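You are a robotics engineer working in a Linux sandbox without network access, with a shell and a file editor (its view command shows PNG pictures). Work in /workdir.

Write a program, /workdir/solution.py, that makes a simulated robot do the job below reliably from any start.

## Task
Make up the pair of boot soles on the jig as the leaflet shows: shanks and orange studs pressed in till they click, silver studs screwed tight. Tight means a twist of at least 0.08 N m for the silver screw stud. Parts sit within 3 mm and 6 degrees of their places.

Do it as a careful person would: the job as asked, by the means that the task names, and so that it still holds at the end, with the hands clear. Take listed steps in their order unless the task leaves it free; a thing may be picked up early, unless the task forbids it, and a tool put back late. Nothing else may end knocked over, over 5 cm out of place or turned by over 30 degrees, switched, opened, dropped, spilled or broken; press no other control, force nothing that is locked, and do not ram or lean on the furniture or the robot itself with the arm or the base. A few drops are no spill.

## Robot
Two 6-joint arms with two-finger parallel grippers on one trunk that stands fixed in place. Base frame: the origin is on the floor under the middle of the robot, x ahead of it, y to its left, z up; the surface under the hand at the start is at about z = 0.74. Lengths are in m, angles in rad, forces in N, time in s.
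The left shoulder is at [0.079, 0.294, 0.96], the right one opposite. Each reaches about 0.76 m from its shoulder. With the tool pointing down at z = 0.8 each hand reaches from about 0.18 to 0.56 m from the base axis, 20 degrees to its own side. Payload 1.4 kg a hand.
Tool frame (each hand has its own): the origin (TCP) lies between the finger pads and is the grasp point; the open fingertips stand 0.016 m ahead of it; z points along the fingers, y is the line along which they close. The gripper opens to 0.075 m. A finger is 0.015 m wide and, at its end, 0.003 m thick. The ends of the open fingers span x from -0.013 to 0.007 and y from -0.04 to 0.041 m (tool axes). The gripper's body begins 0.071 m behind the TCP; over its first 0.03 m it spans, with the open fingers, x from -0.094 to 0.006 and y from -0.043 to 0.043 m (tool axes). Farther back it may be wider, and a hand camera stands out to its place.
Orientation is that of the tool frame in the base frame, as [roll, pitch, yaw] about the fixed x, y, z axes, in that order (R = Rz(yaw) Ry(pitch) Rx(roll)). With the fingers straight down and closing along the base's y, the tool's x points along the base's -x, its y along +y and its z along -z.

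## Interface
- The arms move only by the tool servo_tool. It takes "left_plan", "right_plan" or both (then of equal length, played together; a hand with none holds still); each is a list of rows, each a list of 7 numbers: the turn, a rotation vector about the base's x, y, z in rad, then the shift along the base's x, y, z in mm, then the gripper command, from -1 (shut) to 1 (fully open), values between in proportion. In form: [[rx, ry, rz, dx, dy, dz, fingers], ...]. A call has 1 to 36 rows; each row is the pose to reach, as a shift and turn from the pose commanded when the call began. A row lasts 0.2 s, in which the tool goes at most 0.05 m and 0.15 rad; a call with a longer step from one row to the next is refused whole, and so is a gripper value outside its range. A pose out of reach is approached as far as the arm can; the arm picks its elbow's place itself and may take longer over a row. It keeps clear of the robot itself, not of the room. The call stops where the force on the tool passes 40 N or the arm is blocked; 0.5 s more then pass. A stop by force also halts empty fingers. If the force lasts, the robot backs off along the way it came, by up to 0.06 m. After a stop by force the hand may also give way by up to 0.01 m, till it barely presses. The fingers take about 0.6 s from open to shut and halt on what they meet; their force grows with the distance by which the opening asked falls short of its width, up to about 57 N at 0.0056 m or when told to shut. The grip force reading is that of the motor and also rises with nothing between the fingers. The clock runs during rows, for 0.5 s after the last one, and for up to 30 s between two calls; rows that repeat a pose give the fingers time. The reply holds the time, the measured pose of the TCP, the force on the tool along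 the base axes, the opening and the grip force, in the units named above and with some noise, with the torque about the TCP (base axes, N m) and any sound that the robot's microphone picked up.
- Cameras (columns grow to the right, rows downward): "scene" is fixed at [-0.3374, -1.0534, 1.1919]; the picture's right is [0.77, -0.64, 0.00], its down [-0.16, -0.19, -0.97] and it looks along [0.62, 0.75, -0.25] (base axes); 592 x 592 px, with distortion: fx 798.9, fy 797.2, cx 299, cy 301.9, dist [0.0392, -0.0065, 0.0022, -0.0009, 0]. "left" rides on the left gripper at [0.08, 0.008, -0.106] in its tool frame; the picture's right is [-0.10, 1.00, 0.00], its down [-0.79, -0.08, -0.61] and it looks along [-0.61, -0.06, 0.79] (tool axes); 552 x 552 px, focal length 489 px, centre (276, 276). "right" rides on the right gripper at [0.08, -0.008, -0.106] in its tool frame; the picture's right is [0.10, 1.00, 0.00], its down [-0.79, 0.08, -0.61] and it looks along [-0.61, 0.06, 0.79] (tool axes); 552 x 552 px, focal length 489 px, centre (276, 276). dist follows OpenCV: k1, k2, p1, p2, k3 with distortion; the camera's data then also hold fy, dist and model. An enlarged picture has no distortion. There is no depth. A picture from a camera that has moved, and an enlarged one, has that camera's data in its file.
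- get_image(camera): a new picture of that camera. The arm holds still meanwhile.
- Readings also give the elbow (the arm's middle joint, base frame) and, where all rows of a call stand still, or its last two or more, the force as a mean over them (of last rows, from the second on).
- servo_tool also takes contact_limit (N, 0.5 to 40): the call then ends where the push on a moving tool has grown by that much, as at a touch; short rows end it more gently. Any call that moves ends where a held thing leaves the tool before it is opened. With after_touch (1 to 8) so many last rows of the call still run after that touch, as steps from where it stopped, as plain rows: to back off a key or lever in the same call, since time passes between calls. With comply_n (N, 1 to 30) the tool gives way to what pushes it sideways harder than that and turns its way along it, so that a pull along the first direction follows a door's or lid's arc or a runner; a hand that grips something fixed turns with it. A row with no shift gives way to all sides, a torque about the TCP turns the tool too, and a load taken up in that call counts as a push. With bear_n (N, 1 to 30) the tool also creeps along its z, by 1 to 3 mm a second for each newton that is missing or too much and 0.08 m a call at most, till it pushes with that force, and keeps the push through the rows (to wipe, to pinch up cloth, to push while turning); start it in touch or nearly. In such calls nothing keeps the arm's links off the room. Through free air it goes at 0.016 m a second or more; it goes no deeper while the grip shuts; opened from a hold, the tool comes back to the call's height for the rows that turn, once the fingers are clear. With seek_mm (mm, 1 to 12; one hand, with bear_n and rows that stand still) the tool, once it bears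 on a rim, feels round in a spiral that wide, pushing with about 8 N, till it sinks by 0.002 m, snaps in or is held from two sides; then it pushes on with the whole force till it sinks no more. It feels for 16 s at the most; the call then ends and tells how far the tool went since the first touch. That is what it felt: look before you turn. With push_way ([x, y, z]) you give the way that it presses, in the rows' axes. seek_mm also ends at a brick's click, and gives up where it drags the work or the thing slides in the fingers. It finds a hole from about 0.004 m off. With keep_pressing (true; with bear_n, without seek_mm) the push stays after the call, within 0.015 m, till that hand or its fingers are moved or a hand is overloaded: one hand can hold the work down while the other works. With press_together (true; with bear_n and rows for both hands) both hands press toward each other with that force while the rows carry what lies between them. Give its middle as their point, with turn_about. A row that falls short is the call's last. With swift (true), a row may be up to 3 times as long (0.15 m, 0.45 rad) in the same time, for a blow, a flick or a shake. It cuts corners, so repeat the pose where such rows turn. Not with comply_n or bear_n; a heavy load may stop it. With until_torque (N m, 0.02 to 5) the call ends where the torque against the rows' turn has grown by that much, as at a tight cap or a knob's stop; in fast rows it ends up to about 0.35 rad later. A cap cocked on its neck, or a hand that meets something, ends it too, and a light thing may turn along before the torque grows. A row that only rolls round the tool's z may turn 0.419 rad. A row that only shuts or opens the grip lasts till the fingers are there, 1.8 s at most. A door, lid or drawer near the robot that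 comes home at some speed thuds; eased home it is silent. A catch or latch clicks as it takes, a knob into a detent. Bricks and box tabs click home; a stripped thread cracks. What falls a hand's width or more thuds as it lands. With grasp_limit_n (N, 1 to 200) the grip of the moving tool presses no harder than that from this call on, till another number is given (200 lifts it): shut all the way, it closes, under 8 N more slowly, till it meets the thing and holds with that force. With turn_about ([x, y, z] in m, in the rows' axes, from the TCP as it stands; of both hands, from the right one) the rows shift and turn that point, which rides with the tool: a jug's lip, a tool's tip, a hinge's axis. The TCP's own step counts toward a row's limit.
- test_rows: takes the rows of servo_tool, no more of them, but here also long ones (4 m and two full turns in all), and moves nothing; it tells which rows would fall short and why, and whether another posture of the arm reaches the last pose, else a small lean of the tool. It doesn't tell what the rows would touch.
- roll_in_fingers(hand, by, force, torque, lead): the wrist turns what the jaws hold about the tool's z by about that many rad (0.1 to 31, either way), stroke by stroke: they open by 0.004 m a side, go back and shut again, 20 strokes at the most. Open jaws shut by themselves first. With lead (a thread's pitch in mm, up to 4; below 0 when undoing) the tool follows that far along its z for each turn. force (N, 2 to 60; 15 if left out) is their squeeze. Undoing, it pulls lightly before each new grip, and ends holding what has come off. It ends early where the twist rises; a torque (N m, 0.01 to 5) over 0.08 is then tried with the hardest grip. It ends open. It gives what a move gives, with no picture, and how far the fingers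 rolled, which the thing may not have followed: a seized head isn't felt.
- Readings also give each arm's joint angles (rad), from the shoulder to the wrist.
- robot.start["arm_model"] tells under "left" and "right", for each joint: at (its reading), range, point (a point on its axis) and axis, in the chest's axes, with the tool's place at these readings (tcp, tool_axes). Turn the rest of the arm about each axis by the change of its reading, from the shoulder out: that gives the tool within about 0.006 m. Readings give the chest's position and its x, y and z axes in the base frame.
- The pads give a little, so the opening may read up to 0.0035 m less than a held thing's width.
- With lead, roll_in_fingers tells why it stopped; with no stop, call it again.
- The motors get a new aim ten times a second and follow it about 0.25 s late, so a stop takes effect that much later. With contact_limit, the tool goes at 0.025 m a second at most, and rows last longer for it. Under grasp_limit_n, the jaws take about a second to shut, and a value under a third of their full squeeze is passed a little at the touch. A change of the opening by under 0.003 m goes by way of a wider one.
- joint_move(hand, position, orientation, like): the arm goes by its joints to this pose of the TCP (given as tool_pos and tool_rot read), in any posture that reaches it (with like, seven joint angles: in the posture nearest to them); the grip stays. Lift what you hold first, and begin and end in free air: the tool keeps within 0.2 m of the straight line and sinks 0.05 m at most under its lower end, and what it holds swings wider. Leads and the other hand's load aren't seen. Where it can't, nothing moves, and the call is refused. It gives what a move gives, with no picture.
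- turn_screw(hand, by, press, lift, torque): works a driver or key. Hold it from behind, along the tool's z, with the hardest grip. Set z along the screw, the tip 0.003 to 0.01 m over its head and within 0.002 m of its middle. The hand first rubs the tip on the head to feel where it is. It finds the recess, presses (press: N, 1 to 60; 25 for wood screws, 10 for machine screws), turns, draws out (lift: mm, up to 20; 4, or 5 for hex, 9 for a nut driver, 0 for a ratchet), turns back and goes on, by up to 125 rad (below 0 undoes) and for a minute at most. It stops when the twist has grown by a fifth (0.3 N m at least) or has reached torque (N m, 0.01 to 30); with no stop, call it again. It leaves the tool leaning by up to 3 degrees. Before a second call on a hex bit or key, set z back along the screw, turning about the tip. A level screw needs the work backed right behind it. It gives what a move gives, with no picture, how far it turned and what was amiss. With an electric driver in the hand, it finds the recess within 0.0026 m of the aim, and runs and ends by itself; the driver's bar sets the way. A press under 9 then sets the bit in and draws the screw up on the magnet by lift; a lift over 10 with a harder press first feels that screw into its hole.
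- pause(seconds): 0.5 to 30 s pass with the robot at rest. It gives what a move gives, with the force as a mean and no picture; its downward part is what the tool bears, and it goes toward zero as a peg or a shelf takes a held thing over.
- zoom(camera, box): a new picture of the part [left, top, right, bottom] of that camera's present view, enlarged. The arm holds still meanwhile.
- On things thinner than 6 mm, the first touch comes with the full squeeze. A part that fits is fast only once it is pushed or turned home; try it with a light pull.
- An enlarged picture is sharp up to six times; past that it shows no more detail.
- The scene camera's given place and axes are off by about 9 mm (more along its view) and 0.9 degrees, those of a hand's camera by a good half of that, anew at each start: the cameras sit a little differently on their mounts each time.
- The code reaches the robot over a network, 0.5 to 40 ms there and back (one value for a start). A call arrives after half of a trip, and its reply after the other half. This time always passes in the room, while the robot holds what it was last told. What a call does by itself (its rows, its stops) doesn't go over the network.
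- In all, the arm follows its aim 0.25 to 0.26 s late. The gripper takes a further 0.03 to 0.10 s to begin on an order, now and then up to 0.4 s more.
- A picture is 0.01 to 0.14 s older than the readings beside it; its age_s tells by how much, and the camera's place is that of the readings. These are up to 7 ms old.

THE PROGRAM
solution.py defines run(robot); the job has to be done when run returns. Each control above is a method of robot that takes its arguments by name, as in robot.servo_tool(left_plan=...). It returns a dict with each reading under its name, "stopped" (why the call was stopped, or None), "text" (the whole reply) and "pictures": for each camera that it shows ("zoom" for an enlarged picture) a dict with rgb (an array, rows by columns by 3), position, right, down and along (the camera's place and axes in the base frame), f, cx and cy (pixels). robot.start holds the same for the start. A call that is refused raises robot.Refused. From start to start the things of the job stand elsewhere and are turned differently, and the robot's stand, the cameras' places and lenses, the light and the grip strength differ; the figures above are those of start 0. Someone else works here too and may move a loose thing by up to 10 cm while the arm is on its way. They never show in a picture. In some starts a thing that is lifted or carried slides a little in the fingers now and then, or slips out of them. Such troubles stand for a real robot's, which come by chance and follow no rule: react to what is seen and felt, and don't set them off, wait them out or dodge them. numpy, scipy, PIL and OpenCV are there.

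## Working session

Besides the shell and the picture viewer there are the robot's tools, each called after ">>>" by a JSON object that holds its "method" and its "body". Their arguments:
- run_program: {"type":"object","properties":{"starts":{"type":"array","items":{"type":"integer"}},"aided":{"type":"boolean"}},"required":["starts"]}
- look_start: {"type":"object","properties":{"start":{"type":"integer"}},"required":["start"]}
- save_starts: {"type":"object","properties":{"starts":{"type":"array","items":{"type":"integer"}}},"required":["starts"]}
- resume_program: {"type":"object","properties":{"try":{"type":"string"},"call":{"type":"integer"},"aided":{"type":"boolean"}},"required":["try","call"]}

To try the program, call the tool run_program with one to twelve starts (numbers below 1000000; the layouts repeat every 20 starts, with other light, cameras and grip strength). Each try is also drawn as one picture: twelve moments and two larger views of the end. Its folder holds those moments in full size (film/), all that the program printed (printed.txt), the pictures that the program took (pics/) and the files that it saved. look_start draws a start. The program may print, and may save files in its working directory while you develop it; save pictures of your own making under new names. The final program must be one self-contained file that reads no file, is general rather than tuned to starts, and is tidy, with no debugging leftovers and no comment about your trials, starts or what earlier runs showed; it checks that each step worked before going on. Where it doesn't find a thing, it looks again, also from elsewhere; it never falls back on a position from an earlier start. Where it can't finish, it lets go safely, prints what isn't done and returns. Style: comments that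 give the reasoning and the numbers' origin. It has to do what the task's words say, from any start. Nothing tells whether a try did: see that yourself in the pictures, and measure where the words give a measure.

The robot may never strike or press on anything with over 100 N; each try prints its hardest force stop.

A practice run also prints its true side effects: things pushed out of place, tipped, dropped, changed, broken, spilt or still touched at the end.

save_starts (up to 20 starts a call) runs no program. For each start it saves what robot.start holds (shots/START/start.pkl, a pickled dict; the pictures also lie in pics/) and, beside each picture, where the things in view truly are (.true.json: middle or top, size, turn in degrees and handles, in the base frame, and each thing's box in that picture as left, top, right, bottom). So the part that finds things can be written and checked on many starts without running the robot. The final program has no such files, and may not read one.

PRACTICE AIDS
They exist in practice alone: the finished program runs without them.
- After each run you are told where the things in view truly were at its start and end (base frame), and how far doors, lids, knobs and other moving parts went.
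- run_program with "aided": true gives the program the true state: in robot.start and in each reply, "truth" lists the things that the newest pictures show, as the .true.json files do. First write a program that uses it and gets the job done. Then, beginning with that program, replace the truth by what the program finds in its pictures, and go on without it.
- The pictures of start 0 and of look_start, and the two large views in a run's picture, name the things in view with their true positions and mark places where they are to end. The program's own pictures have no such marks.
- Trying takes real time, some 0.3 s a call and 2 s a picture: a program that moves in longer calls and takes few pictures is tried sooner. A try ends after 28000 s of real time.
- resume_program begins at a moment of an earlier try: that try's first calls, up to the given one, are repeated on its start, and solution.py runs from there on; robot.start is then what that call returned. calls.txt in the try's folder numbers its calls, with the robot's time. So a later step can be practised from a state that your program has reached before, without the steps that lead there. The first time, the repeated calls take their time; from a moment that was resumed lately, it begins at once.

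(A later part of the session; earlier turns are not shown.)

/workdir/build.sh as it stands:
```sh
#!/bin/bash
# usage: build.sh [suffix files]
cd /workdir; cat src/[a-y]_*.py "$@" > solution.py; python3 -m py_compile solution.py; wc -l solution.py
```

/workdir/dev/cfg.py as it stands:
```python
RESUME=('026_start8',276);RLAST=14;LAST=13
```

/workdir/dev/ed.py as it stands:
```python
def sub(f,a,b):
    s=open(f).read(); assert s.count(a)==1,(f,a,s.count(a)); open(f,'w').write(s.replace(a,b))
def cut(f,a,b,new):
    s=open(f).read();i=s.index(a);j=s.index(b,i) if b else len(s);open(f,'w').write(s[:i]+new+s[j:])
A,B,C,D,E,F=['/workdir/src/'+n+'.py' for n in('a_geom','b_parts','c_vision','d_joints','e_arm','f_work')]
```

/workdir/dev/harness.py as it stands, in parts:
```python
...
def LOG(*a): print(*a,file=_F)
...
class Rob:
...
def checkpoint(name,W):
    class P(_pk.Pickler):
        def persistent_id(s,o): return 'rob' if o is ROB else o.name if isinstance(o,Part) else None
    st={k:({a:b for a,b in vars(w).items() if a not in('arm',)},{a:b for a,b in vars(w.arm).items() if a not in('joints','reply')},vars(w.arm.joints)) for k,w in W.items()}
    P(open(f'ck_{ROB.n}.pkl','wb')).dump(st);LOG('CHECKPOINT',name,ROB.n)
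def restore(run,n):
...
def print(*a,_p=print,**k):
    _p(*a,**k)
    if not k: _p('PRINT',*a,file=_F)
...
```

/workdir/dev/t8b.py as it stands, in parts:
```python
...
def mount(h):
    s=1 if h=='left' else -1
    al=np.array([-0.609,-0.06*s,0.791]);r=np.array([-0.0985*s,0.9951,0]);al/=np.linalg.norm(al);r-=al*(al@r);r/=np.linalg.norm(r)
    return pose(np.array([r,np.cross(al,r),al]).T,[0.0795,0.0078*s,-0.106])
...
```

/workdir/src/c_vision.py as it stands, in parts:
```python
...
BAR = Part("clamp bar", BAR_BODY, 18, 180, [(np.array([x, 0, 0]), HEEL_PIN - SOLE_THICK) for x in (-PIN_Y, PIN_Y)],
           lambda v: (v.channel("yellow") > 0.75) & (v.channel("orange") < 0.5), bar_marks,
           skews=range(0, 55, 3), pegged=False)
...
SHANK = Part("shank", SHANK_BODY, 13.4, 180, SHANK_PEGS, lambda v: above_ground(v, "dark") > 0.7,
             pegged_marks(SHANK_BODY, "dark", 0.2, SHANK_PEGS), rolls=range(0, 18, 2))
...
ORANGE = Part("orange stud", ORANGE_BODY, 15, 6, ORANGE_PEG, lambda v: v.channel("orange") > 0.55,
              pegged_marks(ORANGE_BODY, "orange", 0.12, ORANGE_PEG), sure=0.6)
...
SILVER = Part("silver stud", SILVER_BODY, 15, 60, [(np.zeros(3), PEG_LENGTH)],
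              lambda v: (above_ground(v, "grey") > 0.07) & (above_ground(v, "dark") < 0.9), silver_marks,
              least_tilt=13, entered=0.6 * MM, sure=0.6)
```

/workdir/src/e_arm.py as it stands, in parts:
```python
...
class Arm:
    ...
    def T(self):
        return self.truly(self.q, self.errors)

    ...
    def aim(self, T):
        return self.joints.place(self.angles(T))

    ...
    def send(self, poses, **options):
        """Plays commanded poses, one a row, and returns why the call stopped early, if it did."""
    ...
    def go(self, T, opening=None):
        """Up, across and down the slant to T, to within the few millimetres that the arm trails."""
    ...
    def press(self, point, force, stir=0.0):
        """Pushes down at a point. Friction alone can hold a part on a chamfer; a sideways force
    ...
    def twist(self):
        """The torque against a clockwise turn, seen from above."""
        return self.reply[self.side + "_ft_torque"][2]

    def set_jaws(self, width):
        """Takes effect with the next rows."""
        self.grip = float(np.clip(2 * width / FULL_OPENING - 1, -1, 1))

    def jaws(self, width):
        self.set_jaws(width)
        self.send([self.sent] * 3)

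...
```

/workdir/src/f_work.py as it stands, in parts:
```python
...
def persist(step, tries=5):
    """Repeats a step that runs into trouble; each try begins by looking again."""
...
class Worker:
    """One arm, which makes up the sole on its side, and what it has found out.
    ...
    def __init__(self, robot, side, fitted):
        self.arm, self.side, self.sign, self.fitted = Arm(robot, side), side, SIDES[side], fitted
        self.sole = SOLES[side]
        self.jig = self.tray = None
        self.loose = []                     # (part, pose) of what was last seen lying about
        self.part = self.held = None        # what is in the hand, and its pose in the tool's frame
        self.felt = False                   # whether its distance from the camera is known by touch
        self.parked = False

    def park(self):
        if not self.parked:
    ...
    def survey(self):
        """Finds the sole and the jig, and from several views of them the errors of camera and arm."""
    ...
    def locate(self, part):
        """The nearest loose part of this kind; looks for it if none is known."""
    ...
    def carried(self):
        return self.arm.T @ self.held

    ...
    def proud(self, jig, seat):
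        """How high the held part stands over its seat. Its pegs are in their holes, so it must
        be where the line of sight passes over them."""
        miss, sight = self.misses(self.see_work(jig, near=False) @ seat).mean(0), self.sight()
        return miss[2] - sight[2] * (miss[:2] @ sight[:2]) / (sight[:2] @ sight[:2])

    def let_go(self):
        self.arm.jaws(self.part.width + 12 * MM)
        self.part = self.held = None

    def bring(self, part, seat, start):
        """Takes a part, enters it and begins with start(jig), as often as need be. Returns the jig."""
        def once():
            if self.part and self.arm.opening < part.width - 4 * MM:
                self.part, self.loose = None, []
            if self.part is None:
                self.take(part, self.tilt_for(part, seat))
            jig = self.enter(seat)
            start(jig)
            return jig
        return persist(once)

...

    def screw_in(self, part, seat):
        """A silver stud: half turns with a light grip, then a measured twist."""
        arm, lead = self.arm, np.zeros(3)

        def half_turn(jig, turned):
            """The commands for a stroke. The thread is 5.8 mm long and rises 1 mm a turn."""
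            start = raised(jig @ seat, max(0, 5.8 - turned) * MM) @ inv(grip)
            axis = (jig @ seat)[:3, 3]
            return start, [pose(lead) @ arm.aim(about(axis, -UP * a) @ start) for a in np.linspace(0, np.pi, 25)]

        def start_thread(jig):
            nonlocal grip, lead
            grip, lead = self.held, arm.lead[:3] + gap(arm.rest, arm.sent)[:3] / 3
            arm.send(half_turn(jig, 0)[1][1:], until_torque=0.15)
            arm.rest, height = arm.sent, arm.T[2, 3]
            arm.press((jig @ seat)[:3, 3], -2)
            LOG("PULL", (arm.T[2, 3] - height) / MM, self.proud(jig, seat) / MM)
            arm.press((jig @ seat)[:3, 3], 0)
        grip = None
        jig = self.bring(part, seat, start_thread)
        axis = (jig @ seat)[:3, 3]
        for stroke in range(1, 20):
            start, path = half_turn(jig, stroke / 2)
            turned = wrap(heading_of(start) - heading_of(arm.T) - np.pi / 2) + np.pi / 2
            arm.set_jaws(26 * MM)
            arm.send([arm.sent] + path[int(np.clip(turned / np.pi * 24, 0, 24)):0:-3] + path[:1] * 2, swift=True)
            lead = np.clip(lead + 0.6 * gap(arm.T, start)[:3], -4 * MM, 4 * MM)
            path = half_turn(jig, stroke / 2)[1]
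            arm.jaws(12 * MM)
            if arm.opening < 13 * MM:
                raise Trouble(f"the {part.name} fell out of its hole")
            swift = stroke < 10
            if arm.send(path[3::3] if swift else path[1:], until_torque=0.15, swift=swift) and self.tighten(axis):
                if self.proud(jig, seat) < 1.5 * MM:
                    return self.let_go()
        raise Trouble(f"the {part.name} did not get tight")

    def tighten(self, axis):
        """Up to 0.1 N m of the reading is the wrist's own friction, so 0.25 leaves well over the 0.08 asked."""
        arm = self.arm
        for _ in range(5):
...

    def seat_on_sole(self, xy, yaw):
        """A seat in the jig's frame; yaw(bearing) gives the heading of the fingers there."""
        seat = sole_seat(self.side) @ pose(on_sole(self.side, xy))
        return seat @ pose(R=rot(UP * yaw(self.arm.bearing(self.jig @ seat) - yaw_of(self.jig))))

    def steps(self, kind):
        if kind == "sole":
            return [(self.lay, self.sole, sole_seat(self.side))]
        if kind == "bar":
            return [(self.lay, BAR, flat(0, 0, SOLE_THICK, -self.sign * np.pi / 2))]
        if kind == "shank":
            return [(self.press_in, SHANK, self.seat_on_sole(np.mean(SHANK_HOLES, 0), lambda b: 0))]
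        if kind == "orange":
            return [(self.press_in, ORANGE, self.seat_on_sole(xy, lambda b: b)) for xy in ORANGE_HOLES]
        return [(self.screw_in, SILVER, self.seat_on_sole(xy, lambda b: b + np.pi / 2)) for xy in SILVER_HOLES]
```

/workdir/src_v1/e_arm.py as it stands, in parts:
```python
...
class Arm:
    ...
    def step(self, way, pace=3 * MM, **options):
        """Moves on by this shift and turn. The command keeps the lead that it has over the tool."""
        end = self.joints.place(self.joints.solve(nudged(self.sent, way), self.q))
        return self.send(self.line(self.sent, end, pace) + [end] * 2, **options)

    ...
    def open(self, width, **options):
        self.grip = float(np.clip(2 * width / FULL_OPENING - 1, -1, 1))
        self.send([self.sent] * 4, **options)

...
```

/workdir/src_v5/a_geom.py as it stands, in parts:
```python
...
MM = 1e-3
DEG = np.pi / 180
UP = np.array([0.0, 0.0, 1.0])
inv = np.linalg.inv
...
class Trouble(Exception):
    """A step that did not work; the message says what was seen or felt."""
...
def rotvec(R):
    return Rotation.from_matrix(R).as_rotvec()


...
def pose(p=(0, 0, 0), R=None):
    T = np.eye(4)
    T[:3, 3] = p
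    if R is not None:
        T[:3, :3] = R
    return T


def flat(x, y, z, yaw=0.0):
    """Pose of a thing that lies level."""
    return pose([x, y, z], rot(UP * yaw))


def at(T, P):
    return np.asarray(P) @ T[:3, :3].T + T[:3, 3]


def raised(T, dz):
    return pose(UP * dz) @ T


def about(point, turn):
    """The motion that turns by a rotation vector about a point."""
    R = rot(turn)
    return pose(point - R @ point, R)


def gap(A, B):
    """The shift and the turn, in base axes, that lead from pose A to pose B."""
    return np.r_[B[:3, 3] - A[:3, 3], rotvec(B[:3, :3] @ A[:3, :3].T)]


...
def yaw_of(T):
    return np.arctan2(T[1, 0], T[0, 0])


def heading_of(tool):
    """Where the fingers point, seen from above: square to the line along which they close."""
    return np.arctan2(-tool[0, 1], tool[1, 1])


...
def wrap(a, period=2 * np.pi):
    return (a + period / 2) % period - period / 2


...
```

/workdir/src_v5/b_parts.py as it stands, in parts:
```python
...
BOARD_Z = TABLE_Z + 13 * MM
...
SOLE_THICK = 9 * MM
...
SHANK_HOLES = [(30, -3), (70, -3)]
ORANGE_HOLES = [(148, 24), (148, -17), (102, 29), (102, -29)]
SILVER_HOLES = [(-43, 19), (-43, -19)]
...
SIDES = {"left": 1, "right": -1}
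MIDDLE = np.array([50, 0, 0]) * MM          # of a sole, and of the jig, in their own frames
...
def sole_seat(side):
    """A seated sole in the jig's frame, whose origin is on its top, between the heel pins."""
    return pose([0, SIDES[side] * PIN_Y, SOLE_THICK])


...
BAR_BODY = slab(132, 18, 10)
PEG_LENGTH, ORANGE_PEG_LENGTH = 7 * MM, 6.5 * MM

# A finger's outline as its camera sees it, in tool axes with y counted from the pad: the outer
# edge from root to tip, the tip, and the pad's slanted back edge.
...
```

View /tmp/v.png

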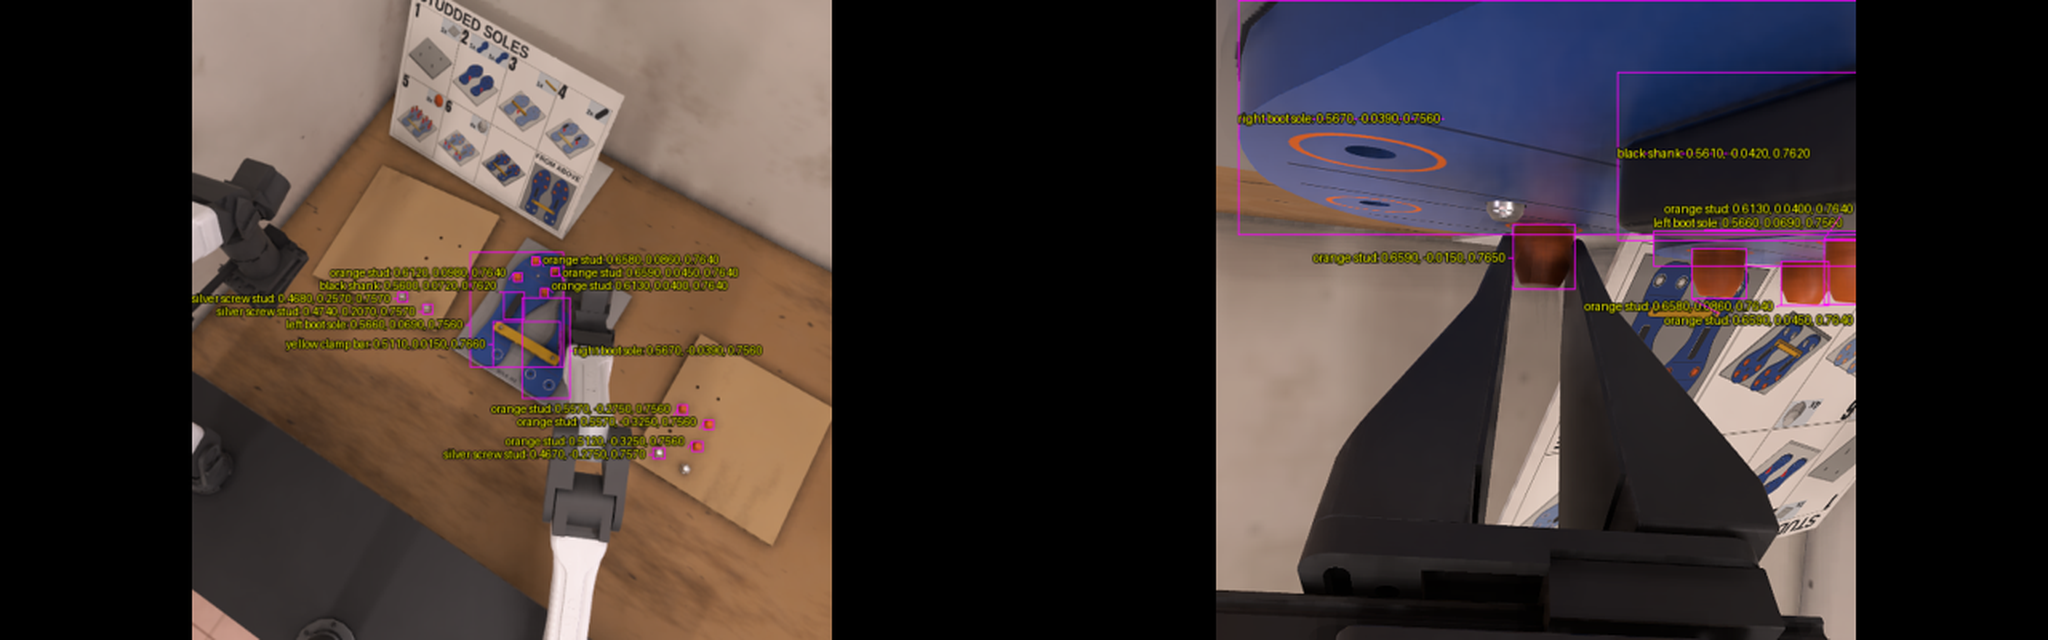

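```bash
cd /workdir && python3 - <<'E'
exec(open('dev/ed.py').read())
cut(F,'''    def screw_in(self''','''    def seat_on_sole''','''    def screw_in(self, part, seat):
        """A silver stud: half turns with a light grip, then a measured twist."""
        arm, strokes = self.arm, iter(range(1, 20))
        grip = lead = None

        def start_of(jig, stroke):
            return raised(jig @ seat, max(0, THREAD_LENGTH - stroke * THREAD_PITCH / 2)) @ inv(grip)

        def half_turn(jig, stroke):
            """Commanded poses, clockwise, 7.5 degrees apart."""
            return [pose(lead) @ arm.aim(about((jig @ seat)[:3, 3], -UP * a) @ start_of(jig, stroke))
                    for a in np.linspace(0, np.pi, 25)]

        def start_thread(jig):
            """With a third of the push that entered it. A light pull then tells whether it may be let go:
            in free air that lifts the hand by over 3 mm."""
            nonlocal grip, lead
            grip, lead = self.held, arm.lead[:3] + gap(arm.rest, arm.sent)[:3] / 3
            arm.send(half_turn(jig, 0)[1:], until_torque=0.15)
            arm.rest, height = arm.sent, arm.T[2, 3]
            arm.press(self.carried()[:3, 3], -2)
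            if arm.T[2, 3] > height + 2.5 * MM:
                raise Trouble(f"the thread of the {part.name} did not take")
            arm.press(self.carried()[:3, 3], 0)

        def turn_home():
            nonlocal lead
            for stroke in strokes:
                start, path = start_of(jig, stroke), half_turn(jig, stroke)
                turned = wrap(heading_of(start) - heading_of(arm.T) - np.pi / 2) + np.pi / 2
                arm.set_jaws(26 * MM)       # clear of the hexagon's corners
                arm.send([arm.sent] + path[int(np.clip(turned / np.pi * 24, 0, 24)):0:-3] + path[:1] * 2, swift=True)
                lead = np.clip(lead + 0.6 * gap(arm.T, start)[:3], -4 * MM, 4 * MM)
                arm.jaws(part.width - 3 * MM)
                if arm.opening < part.width - 2 * MM:
                    raise Trouble(f"the {part.name} is no longer between the fingers")
                # A swift stroke would overshoot the stop, so the one that may reach it is slow.
                path, swift = half_turn(jig, stroke), (stroke + 1) * THREAD_PITCH / 2 < THREAD_LENGTH
                stopped = arm.send(path[3::3] if swift else path[1:], until_torque=0.15, swift=swift)
                if stopped and self.tighten((jig @ seat)[:3, 3]) and self.proud(jig, seat) < 1.5 * MM:
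                    return
            raise Trouble(f"the {part.name} did not get tight")
        jig = self.bring(part, seat, start_thread)
        persist(turn_home, 3)
        self.let_go()

    def tighten(self, axis):
        """Winds up the wrist by some 0.1 N m a step. As much again of the reading may be its own
        friction, so a reading of 0.25 leaves well over the 0.08 N m that is asked."""
        arm = self.arm
        for _ in range(10):
            arm.send([about(axis, -UP * 0.012) @ arm.sent] * 2)
            if arm.twist() > 0.25:
                arm.send([arm.read] * 2)
                return True
        return False

''')
cut(F,'''    def steps(self''',None,'''    def steps(self, kind):
        """For each part of this kind: how it is put in, the part, and its seat in the jig's frame."""
        if kind == "sole":
            return [(self.lay, self.sole, sole_seat(self.side))]
        if kind == "clamp bar":
            return [(self.lay, BAR, flat(0, 0, SOLE_THICK, -self.sign * np.pi / 2))]
        if kind == "shank":
            return [(self.press_in, SHANK, self.seat_on_sole(np.mean(SHANK_HOLES, 0), lambda b: 0))]
        if kind == "orange studs":
            return [(self.press_in, ORANGE, self.seat_on_sole(xy, lambda b: b)) for xy in ORANGE_HOLES]
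        return [(self.screw_in, SILVER, self.seat_on_sole(xy, lambda b: b + np.pi / 2)) for xy in SILVER_HOLES]

    def finds(self, part):
        try:
            return self.locate(part) is not None
        except Trouble:
            return False

    def withdraw(self):
        """Lays what is still in the hand on the board, where the sole lay, and stands aside."""
        if self.part and not self.fast:
            x, y, _ = at(self.tray, MIDDLE - self.part.middle)
            height = BOARD_Z + self.part.top + PEG_LENGTH * self.part.pegged
            self.arm.go(flat(x, y, height, yaw_of(self.tray)) @ inv(self.held))
        if self.part:
            self.let_go()
        self.park()


''')
sub(F,'''        self.parked = False

    def park''','''        self.fast = False                   # whether it has been put in, so that it must not be lifted
        self.parked = False

    def park''')
sub(F,'''        self.part = self.held = None

    def bring''','''        self.part, self.held, self.fast = None, None, False

    def bring''')
sub(F,'''            start(jig)
            return jig
''','''            start(jig)
            self.fast = True
            return jig
''')
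sub(B,'''PEG_LENGTH, ORANGE_PEG_LENGTH = 7 * MM, 6.5 * MM
''','''PEG_LENGTH, ORANGE_PEG_LENGTH = 7 * MM, 6.5 * MM
THREAD_LENGTH, THREAD_PITCH = 5.8 * MM, 1 * MM      # a silver stud's first 1.2 mm go in without turning
''')
open('src/g_run.py','w').write('''# The leaflet's order. No side is named for the clamp bar: it is laid by the arm that finds it.
ORDER = [("sole", "right"), ("sole", "left"), ("clamp bar", None), ("shank", "right"), ("shank", "left"),
         ("orange studs", "left"), ("orange studs", "right"), ("silver studs", "right"), ("silver studs", "left")]


def run(robot):
    fitted, todo = [], list(ORDER)
    workers = {side: Worker(robot, side, fitted) for side in SIDES}

    def use(side):
        """The arms share the space over the jig, so the other one stands aside."""
        workers["left" if side == "right" else "right"].park()
        workers[side].parked = False
        return workers[side]

    try:
        for side in SIDES:
            persist(lambda: use(side).survey())
        while todo:
            kind, side = todo[0]
            worker = use(side or ("right" if use("right").finds(BAR) else "left"))
            for put, part, seat in worker.steps(kind):
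                put(part, seat)
                fitted.append((part, seat))
            todo.pop(0)
        print("Both soles are made up.")
    except Trouble as trouble:
        print(f"Stopped, because {trouble}. Not done or not finished:",
              ", ".join(f"{side or 'the'} {kind}" for kind, side in todo))
    for worker in sorted(workers.values(), key=lambda w: w.parked):
        try:
            persist(worker.withdraw, 2)
        except Trouble as trouble:
            print(f"The {worker.side} hand could not stand aside, because {trouble}.")
''')
E
cat > dev/full.py <<'E'
_proud0=Worker.proud
def _proud(self,*a):
    p=_proud0(self,*a);LOG('   PROUD %.1f'%(p/MM));return p
Worker.proud=_proud
def run(robot):
    global ROB
    resume=RESUME if robot.start['time_s']>1 else None
    ROB=Rob(robot,resume[1] if resume else 0)
    if resume:
        W=restore(*resume)
        for w in W.values(): w.felt=w.fast=w.arm.clicked=False
    else:
        fitted=[];W={s:Worker(ROB,s,fitted) for s in SIDES}
    def use(s):
        W['left' if s=='right' else 'right'].park();W[s].parked=False;return W[s]
    if not resume:
        for s in('left','right'):
            w=use(s);persist(w.survey);LOG('errors',w.arm.errors/DEG,'mount',w.arm.mount[:3,3]*1e3,'jig',w.jig[:3,3]*1e3,rotvec(w.jig[:3,:3])/DEG)
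        checkpoint('survey',W)
    fitted=W['left'].fitted;k=0
    for kind,s in ORDER:
        s=s or 'right'
        for do,part,seat in W[s].steps(kind):
            k+=1
            if k<=len(fitted): continue
            if k>(RLAST if resume else LAST): return
            LOG('=====',k,s,part.name,_tm.strftime('%H:%M:%S'))
            use(s);do(part,seat);fitted.append((part,seat));checkpoint(part.name,W)
    for w in W.values(): w.park()
E
echo "RESUME=None;RLAST=14;LAST=13" > dev/cfg.py; ./build.sh dev/harness.py dev/cfg.py dev/full.py; cat dev/stat.py
```

```text
1516 solution.py
import re,sys,glob
for run in sys.argv[1:]:
  for d in sorted(glob.glob(f'/workdir/runs/{run}*')):
    print(d);cur=None;out=[];t=0
    for l in open(d+'/dev.txt'):
        m=re.match(r'#\d+ t=([\d.]+)',l)
        if m: t=float(m[1])
        if l.startswith('====='): cur=dict(name=l[6:].strip(),miss=[],t0=t,notes=[],tilt='',held='',strokes=0);out.append(cur)
        if cur is None:
            if l.startswith('PRINT'): print('  ',l.strip())
            continue
        cur['t1']=t
        if l.startswith('   MISS'):
            m=re.search(r'(\[\[.*\]\]).*held (\[.*\]) tilt ([\d.]+)',l);p=eval(m[1]);s='('+' '.join('%.1f,%.1f,%.1f'%tuple(x) for x in p[:1] if len(p)==1 or 'shank' in l) + ' | '.join('%.1f,%.1f,%.1f'%tuple(x) for x in p if len(p)>1 and 'shank' not in l)+')'
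            if not cur['miss'] or cur['miss'][-1]!=s: cur['miss'].append(s)
            cur['tilt']=m[3];cur['held']=m[2]
        if l.startswith('PRINT'): cur['notes'].append(l[6:].strip()[:150])
        if 'until_torque' in l: cur['strokes']+=1
        if 'heard' in l and l.startswith('#') and 'snap' not in l: cur['notes'].append(l[l.index('heard'):].strip()[:40])
    for c in out: print(' ',c['name'],'%ds'%(c['t1']-c['t0']),'tilt',c['tilt'],'held',c['held'],'strokes %d'%c['strokes'] if c['strokes'] else '',' '.join(c['miss'][:14]),len(c['miss']),*c['notes'])
```

>>> {"method": "run_program", "body": {"starts": [26,29,30,31,32,33]}}

```text
start 26: the program crashed; ended at 594 s after 359 calls; force stops 0; side effects: sole stud left is still touched; picture: runs/028_start26/film.png
truly, at the start (base frame, m): left boot sole middle [0.567, 0.343, 0.757], turned -92.0 degrees; right boot sole middle [0.557, -0.437, 0.757], turned -86.0 degrees; yellow clamp bar middle [0.653, -0.317, 0.758], turned -88.0 degrees; black shank middle [0.607, 0.215, 0.754], turned 0.0 degrees; orange stud middle [0.512, 0.19, 0.756], turned -90.0 degrees; orange stud middle [0.512, 0.24, 0.756], turned -90.0 degrees; orange stud middle [0.557, 0.19, 0.756], turned -90.0 degrees; orange stud middle [0.557, 0.24, 0.756], turned -90.0 degrees; silver screw stud middle [0.467, 0.19, 0.757], turned -90.0 degrees; silver screw stud middle [0.467, 0.24, 0.757], turned -90.0 degrees; black shank middle [0.593, -0.308, 0.754], turned 2.0 degrees; orange stud middle [0.497, -0.286, 0.756], turned -88.0 degrees; orange stud middle [0.499, -0.336, 0.756], turned -88.0 degrees; orange stud middle [0.542, -0.285, 0.756], turned -88.0 degrees; orange stud middle [0.544, -0.335,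 0.756], turned -88.0 degrees; silver screw stud middle [0.452, -0.287, 0.757], turned -88.0 degrees
truly, at the end (base frame, m): left boot sole middle [0.566, 0.069, 0.756], turned -90.0 degrees; right boot sole middle [0.566, -0.039, 0.756], turned -90.0 degrees; yellow clamp bar middle [0.51, 0.015, 0.766], turned 90.0 degrees; black shank middle [0.56, 0.072, 0.762], turned 90.0 degrees; orange stud middle [0.658, 0.086, 0.764], turned -87.0 degrees; orange stud middle [0.659, 0.045, 0.764], turned -89.0 degrees; orange stud middle [0.613, 0.04, 0.764], turned -103.0 degrees; orange stud middle [0.612, 0.098, 0.766], turned -98.0 degrees; silver screw stud middle [0.467, 0.19, 0.757], turned -90.0 degrees; silver screw stud middle [0.467, 0.24, 0.757], turned -90.0 degrees; black shank middle [0.56, -0.042, 0.762], turned 90.0 degrees; orange stud middle [0.497, -0.286, 0.756], turned -88.0 degrees; orange stud middle [0.499, -0.336, 0.756], turned -88.0 degrees; orange stud middle [0.542, -0.285, 0.756], turned -88.0 degrees; orange stud middle [0.544, -0.335, 0.756], turned -88.0 degrees; silver screw stud middle [0.452, -0.287, 0.757], turned -88.0 degrees
Trying again: the clamp bar lay askew.
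Trying again: the orange stud does not show in the fingers as it should.
Trying again: the orange stud does not show in the fingers as it should.
Trying again: the orange stud does not show in the fingers as it should.
Trying again: the orange stud does not show in the fingers as it should.
Traceback (most recent call last):
  File "solution.py", line 1515, in run
    use(s);do(part,seat);fitted.append((part,seat));checkpoint(part.name,W)
           ~~^^^^^^^^^^^
  File "solution.py", line 1252, in press_in
    top = at(self.bring(part, seat, push_held) @ seat, UP * part.body[:, 2].max())
             ~~~~~~~~~~^^^^^^^^^^^^^^^^^^^^^^^
  File "solution.py", line 1220, in bring
    return persist(once)
  File "solution.py", line 895, in persist
    return step()
  File "solution.py", line 1216, in once
    jig = self.enter(seat)
  File "solution.py", line 1190, in enter
    if not is_in(first, self.see_work(jig)):
                        ~~~~~~~~~~~~~^^^^^
  File "solution.py", line 1140, in see_work
    self.see_held(view, (jig @ sole_seat(self.side))[2, 3])
    ~~~~~~~~~~~~~^^^^^^^^^^^^^^^^^^^^^^^^^^^^^^^^^^^^^^^^^^
  File "solution.py", line 1117, in see_held
    raise Trouble(f"the {part.name} does not show in the fingers as it should")
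<run_path>.Trouble: the orange stud does not show in the fingers as it should

start 29: the program ran to its end; ended at 637 s after 374 calls; force stops 0; side effects: none; picture: runs/028_start29/film.png
truly, at the start (base frame, m): left boot sole middle [0.576, 0.349, 0.757], turned -94.0 degrees; right boot sole middle [0.568, -0.438, 0.757], turned -85.0 degrees; yellow clamp bar middle [0.662, -0.315, 0.758], turned -87.0 degrees; black shank middle [0.612, 0.22, 0.754], turned -2.0 degrees; orange stud middle [0.516, 0.199, 0.756], turned -92.0 degrees; orange stud middle [0.518, 0.249, 0.756], turned -92.0 degrees; orange stud middle [0.561, 0.197, 0.756], turned -92.0 degrees; orange stud middle [0.562, 0.247, 0.756], turned -92.0 degrees; silver screw stud middle [0.471, 0.2, 0.757], turned -92.0 degrees; silver screw stud middle [0.473, 0.25, 0.757], turned -92.0 degrees; black shank middle [0.601, -0.308, 0.754], turned 3.0 degrees; orange stud middle [0.505, -0.288, 0.756], turned -87.0 degrees; orange stud middle [0.508, -0.338, 0.756], turned -87.0 degrees; orange stud middle [0.55, -0.286, 0.756], turned -87.0 degrees; orange stud middle [0.553, -0.336, 0.756], turned -87.0 degrees; silver screw stud middle [0.46, -0.29, 0.757], turned -87.0 degrees
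truly, at the end (base frame, m): left boot sole middle [0.567, 0.069, 0.756], turned -90.0 degrees; right boot sole middle [0.566, -0.039, 0.756], turned -90.0 degrees; yellow clamp bar middle [0.51, 0.015, 0.766], turned 90.0 degrees; black shank middle [0.561, 0.072, 0.762], turned 90.0 degrees; orange stud middle [0.659, 0.045, 0.764], turned -90.0 degrees; orange stud middle [0.659, 0.086, 0.764], turned -83.0 degrees; orange stud middle [0.613, 0.04, 0.764], turned -103.0 degrees; orange stud middle [0.613, 0.098, 0.764], turned -98.0 degrees; silver screw stud middle [0.471, 0.2, 0.757], turned -93.0 degrees; silver screw stud middle [0.473, 0.25, 0.757], turned -92.0 degrees; black shank middle [0.56, -0.042, 0.762], turned 89.0 degrees; orange stud middle [0.658, -0.057, 0.764], turned -48.0 degrees; orange stud middle [0.613, -0.011, 0.764], turned -47.0 degrees; orange stud middle [0.612, -0.069, 0.764], turned -53.0 degrees; silver screw stud middle [0.46, -0.29, 0.757], turned -87.0 degrees; silver screw stud middle [0.463, -0.34, 0.757], turned -87.0 degrees
Trying again: the left arm was stopped: stopped in row 12 (left hand): the held thing left the tool; the commanded pose is now the measured one.
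Trying again: the clamp bar lay askew.

start 30: the program ran to its end; ended at 549 s after 319 calls; force stops 0; side effects: none; picture: runs/028_start30/film.png
truly, at the start (base frame, m): left boot sole middle [0.565, 0.368, 0.757], turned -89.0 degrees; right boot sole middle [0.552, -0.439, 0.757], turned -86.0 degrees; yellow clamp bar middle [0.649, -0.318, 0.758], turned -88.0 degrees; black shank middle [0.611, 0.241, 0.754], turned 3.0 degrees; orange stud middle [0.517, 0.212, 0.756], turned -87.0 degrees; orange stud middle [0.515, 0.262, 0.756], turned -87.0 degrees; orange stud middle [0.562, 0.214, 0.756], turned -87.0 degrees; orange stud middle [0.56, 0.264, 0.756], turned -87.0 degrees; silver screw stud middle [0.472, 0.21, 0.757], turned -87.0 degrees; silver screw stud middle [0.47, 0.26, 0.757], turned -87.0 degrees; black shank middle [0.588, -0.31, 0.754], turned 2.0 degrees; orange stud middle [0.493, -0.287, 0.756], turned -88.0 degrees; orange stud middle [0.494, -0.337, 0.756], turned -88.0 degrees; orange stud middle [0.538, -0.286, 0.756], turned -88.0 degrees; orange stud middle [0.539, -0.336, 0.756], turned -88.0 degrees; silver screw stud middle [0.448, -0.289, 0.757], turned -88.0 degrees
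truly, at the end (base frame, m): left boot sole middle [0.567, 0.069, 0.756], turned -90.0 degrees; right boot sole middle [0.566, -0.039, 0.756], turned -90.0 degrees; yellow clamp bar middle [0.511, 0.015, 0.766], turned 90.0 degrees; black shank middle [0.561, 0.072, 0.762], turned 90.0 degrees; orange stud middle [0.659, 0.086, 0.764], turned -92.0 degrees; orange stud middle [0.659, 0.045, 0.764], turned -93.0 degrees; orange stud middle [0.613, 0.098, 0.764], turned -96.0 degrees; orange stud middle [0.613, 0.04, 0.764], turned -101.0 degrees; silver screw stud middle [0.472, 0.21, 0.757], turned -87.0 degrees; silver screw stud middle [0.47, 0.26, 0.757], turned -87.0 degrees; black shank middle [0.56, -0.042, 0.762], turned 90.0 degrees; orange stud middle [0.659, -0.016, 0.764], turned -86.0 degrees; orange stud middle [0.658, -0.057, 0.764], turned -47.0 degrees; orange stud middle [0.613, -0.011, 0.764], turned -72.0 degrees; orange stud middle [0.612, -0.069, 0.764], turned -53.0 degrees; silver screw stud middle [0.448, -0.289, 0.757], turned -88.0 degrees

start 31: the program ran to its end; ended at 692 s after 415 calls; force stops 0; side effects: none; picture: runs/028_start31/film.png
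truly, at the start (base frame, m): left boot sole middle [0.572, 0.345, 0.757], turned -89.0 degrees; right boot sole middle [0.567, -0.428, 0.757], turned -88.0 degrees; yellow clamp bar middle [0.667, -0.31, 0.758], turned -90.0 degrees; black shank middle [0.619, 0.22, 0.754], turned 3.0 degrees; orange stud middle [0.526, 0.189, 0.756], turned -87.0 degrees; orange stud middle [0.523, 0.239, 0.756], turned -87.0 degrees; orange stud middle [0.571, 0.192, 0.756], turned -87.0 degrees; orange stud middle [0.568, 0.242, 0.756], turned -87.0 degrees; silver screw stud middle [0.481, 0.187, 0.757], turned -87.0 degrees; silver screw stud middle [0.478, 0.237, 0.757], turned -87.0 degrees; black shank middle [0.607, -0.3, 0.754], turned 0.0 degrees; orange stud middle [0.512, -0.275, 0.756], turned -90.0 degrees; orange stud middle [0.512, -0.325, 0.756], turned -90.0 degrees; orange stud middle [0.557, -0.275, 0.756], turned -90.0 degrees; orange stud middle [0.557, -0.325, 0.756], turned -90.0 degrees; silver screw stud middle [0.467, -0.275, 0.757], turned -90.0 degrees
truly, at the end (base frame, m): left boot sole middle [0.566, 0.069, 0.756], turned -90.0 degrees; right boot sole middle [0.566, -0.039, 0.756], turned -90.0 degrees; yellow clamp bar middle [0.51, 0.014, 0.766], turned 90.0 degrees; black shank middle [0.56, 0.072, 0.762], turned 90.0 degrees; orange stud middle [0.659, 0.086, 0.764], turned -89.0 degrees; orange stud middle [0.658, 0.045, 0.764], turned -93.0 degrees; orange stud middle [0.613, 0.098, 0.764], turned -96.0 degrees; orange stud middle [0.612, 0.04, 0.766], turned -107.0 degrees; silver screw stud middle [0.48, 0.187, 0.757], turned -87.0 degrees; silver screw stud middle [0.478, 0.237, 0.757], turned -87.0 degrees; black shank middle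 [0.56, -0.042, 0.762], turned -90.0 degrees; orange stud middle [0.658, -0.057, 0.764], turned -44.0 degrees; orange stud middle [0.613, -0.01, 0.764], turned -75.0 degrees; orange stud middle [0.612, -0.068, 0.764], turned -56.0 degrees; silver screw stud middle [0.467, -0.275, 0.757], turned -90.0 degrees; silver screw stud middle [0.467, -0.325, 0.757], turned -90.0 degrees
Trying again: the clamp bar lay askew.
Trying again: the shank is no longer where it was seen.
Trying again: the orange stud does not show in the fingers as it should.
Trying again: the orange stud does not show in the fingers as it should.
Trying again: the orange stud does not show in the fingers as it should.

start 32: the program ran to its end; ended at 605 s after 356 calls; force stops 0; side effects: none; picture: runs/028_start32/film.png
truly, at the start (base frame, m): left boot sole middle [0.565, 0.347, 0.757], turned -91.0 degrees; right boot sole middle [0.55, -0.436, 0.757], turned -92.0 degrees; yellow clamp bar middle [0.659, -0.326, 0.758], turned -94.0 degrees; black shank middle [0.608, 0.22, 0.754], turned 1.0 degrees; orange stud middle [0.513, 0.193, 0.756], turned -89.0 degrees; orange stud middle [0.512, 0.243, 0.756], turned -89.0 degrees; orange stud middle [0.558, 0.194, 0.756], turned -89.0 degrees; orange stud middle [0.557, 0.244, 0.756], turned -89.0 degrees; silver screw stud middle [0.468, 0.192, 0.757], turned -89.0 degrees; silver screw stud middle [0.467, 0.242, 0.757], turned -89.0 degrees; black shank middle [0.6, -0.312, 0.754], turned -4.0 degrees; orange stud middle [0.507, -0.28, 0.756], turned -94.0 degrees; orange stud middle [0.503, -0.329, 0.756], turned -94.0 degrees; orange stud middle [0.552, -0.283, 0.756], turned -94.0 degrees; orange stud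 middle [0.548, -0.333, 0.756], turned -94.0 degrees; silver screw stud middle [0.462, -0.276, 0.757], turned -94.0 degrees
truly, at the end (base frame, m): left boot sole middle [0.567, 0.068, 0.756], turned -90.0 degrees; right boot sole middle [0.566, -0.039, 0.756], turned -90.0 degrees; yellow clamp bar middle [0.511, 0.015, 0.766], turned -90.0 degrees; black shank middle [0.561, 0.071, 0.762], turned 90.0 degrees; orange stud middle [0.659, 0.086, 0.764], turned -86.0 degrees; orange stud middle [0.659, 0.045, 0.764], turned -89.0 degrees; orange stud middle [0.613, 0.098, 0.764], turned -99.0 degrees; orange stud middle [0.613, 0.04, 0.764], turned -104.0 degrees; silver screw stud middle [0.468, 0.192, 0.757], turned -89.0 degrees; silver screw stud middle [0.467, 0.242, 0.757], turned -89.0 degrees; black shank middle [0.56, -0.042, 0.762], turned -90.0 degrees; orange stud middle [0.658, -0.056, 0.764], turned -90.0 degrees; orange stud middle [0.612, -0.068, 0.764], turned -78.0 degrees; orange stud middle [0.613, -0.01, 0.764], turned -73.0 degrees; silver screw stud middle [0.462, -0.276, 0.757], turned -94.0 degrees; silver screw stud middle [0.458, -0.326, 0.757], turned -94.0 degrees
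Trying again: the clamp bar lay askew.

start 33: the program ran to its end; ended at 660 s after 399 calls; force stops 0; side effects: none; picture: runs/028_start33/film.png
truly, at the start (base frame, m): left boot sole middle [0.567, 0.358, 0.757], turned -88.0 degrees; right boot sole middle [0.547, -0.44, 0.757], turned -94.0 degrees; yellow clamp bar middle [0.658, -0.333, 0.758], turned -96.0 degrees; black shank middle [0.616, 0.233, 0.754], turned 4.0 degrees; orange stud middle [0.523, 0.202, 0.756], turned -86.0 degrees; orange stud middle [0.519, 0.252, 0.756], turned -86.0 degrees; orange stud middle [0.568, 0.205, 0.756], turned -86.0 degrees; orange stud middle [0.564, 0.255, 0.756], turned -86.0 degrees; silver screw stud middle [0.478, 0.199, 0.757], turned -86.0 degrees; silver screw stud middle [0.475, 0.249, 0.757], turned -86.0 degrees; black shank middle [0.6, -0.317, 0.754], turned -6.0 degrees; orange stud middle [0.507, -0.283, 0.756], turned -96.0 degrees; orange stud middle [0.503, -0.333, 0.756], turned -96.0 degrees; orange stud middle [0.552, -0.287, 0.756], turned -96.0 degrees; orange stud middle [0.547, -0.337, 0.756], turned -96.0 degrees; silver screw stud middle [0.463, -0.278, 0.757], turned -96.0 degrees
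truly, at the end (base frame, m): left boot sole middle [0.566, 0.069, 0.756], turned -90.0 degrees; right boot sole middle [0.566, -0.039, 0.756], turned -90.0 degrees; yellow clamp bar middle [0.511, 0.014, 0.766], turned -90.0 degrees; black shank middle [0.56, 0.072, 0.762], turned 90.0 degrees; orange stud middle [0.658, 0.086, 0.764], turned -88.0 degrees; orange stud middle [0.658, 0.045, 0.764], turned -91.0 degrees; orange stud middle [0.612, 0.098, 0.764], turned -95.0 degrees; orange stud middle [0.612, 0.04, 0.764], turned -105.0 degrees; silver screw stud middle [0.478, 0.199, 0.757], turned -86.0 degrees; silver screw stud middle [0.475, 0.249, 0.757], turned -86.0 degrees; black shank middle [0.56, -0.042, 0.762], turned -90.0 degrees; orange stud middle [0.658, -0.056, 0.764], turned -91.0 degrees; orange stud middle [0.612, -0.068, 0.764], turned -79.0 degrees; orange stud middle [0.612, -0.01, 0.764], turned -74.0 degrees; silver screw stud middle [0.463, -0.278, 0.757], turned -96.0 degrees; silver screw stud middle [0.458, -0.328, 0.757], turned -96.0 degrees
```

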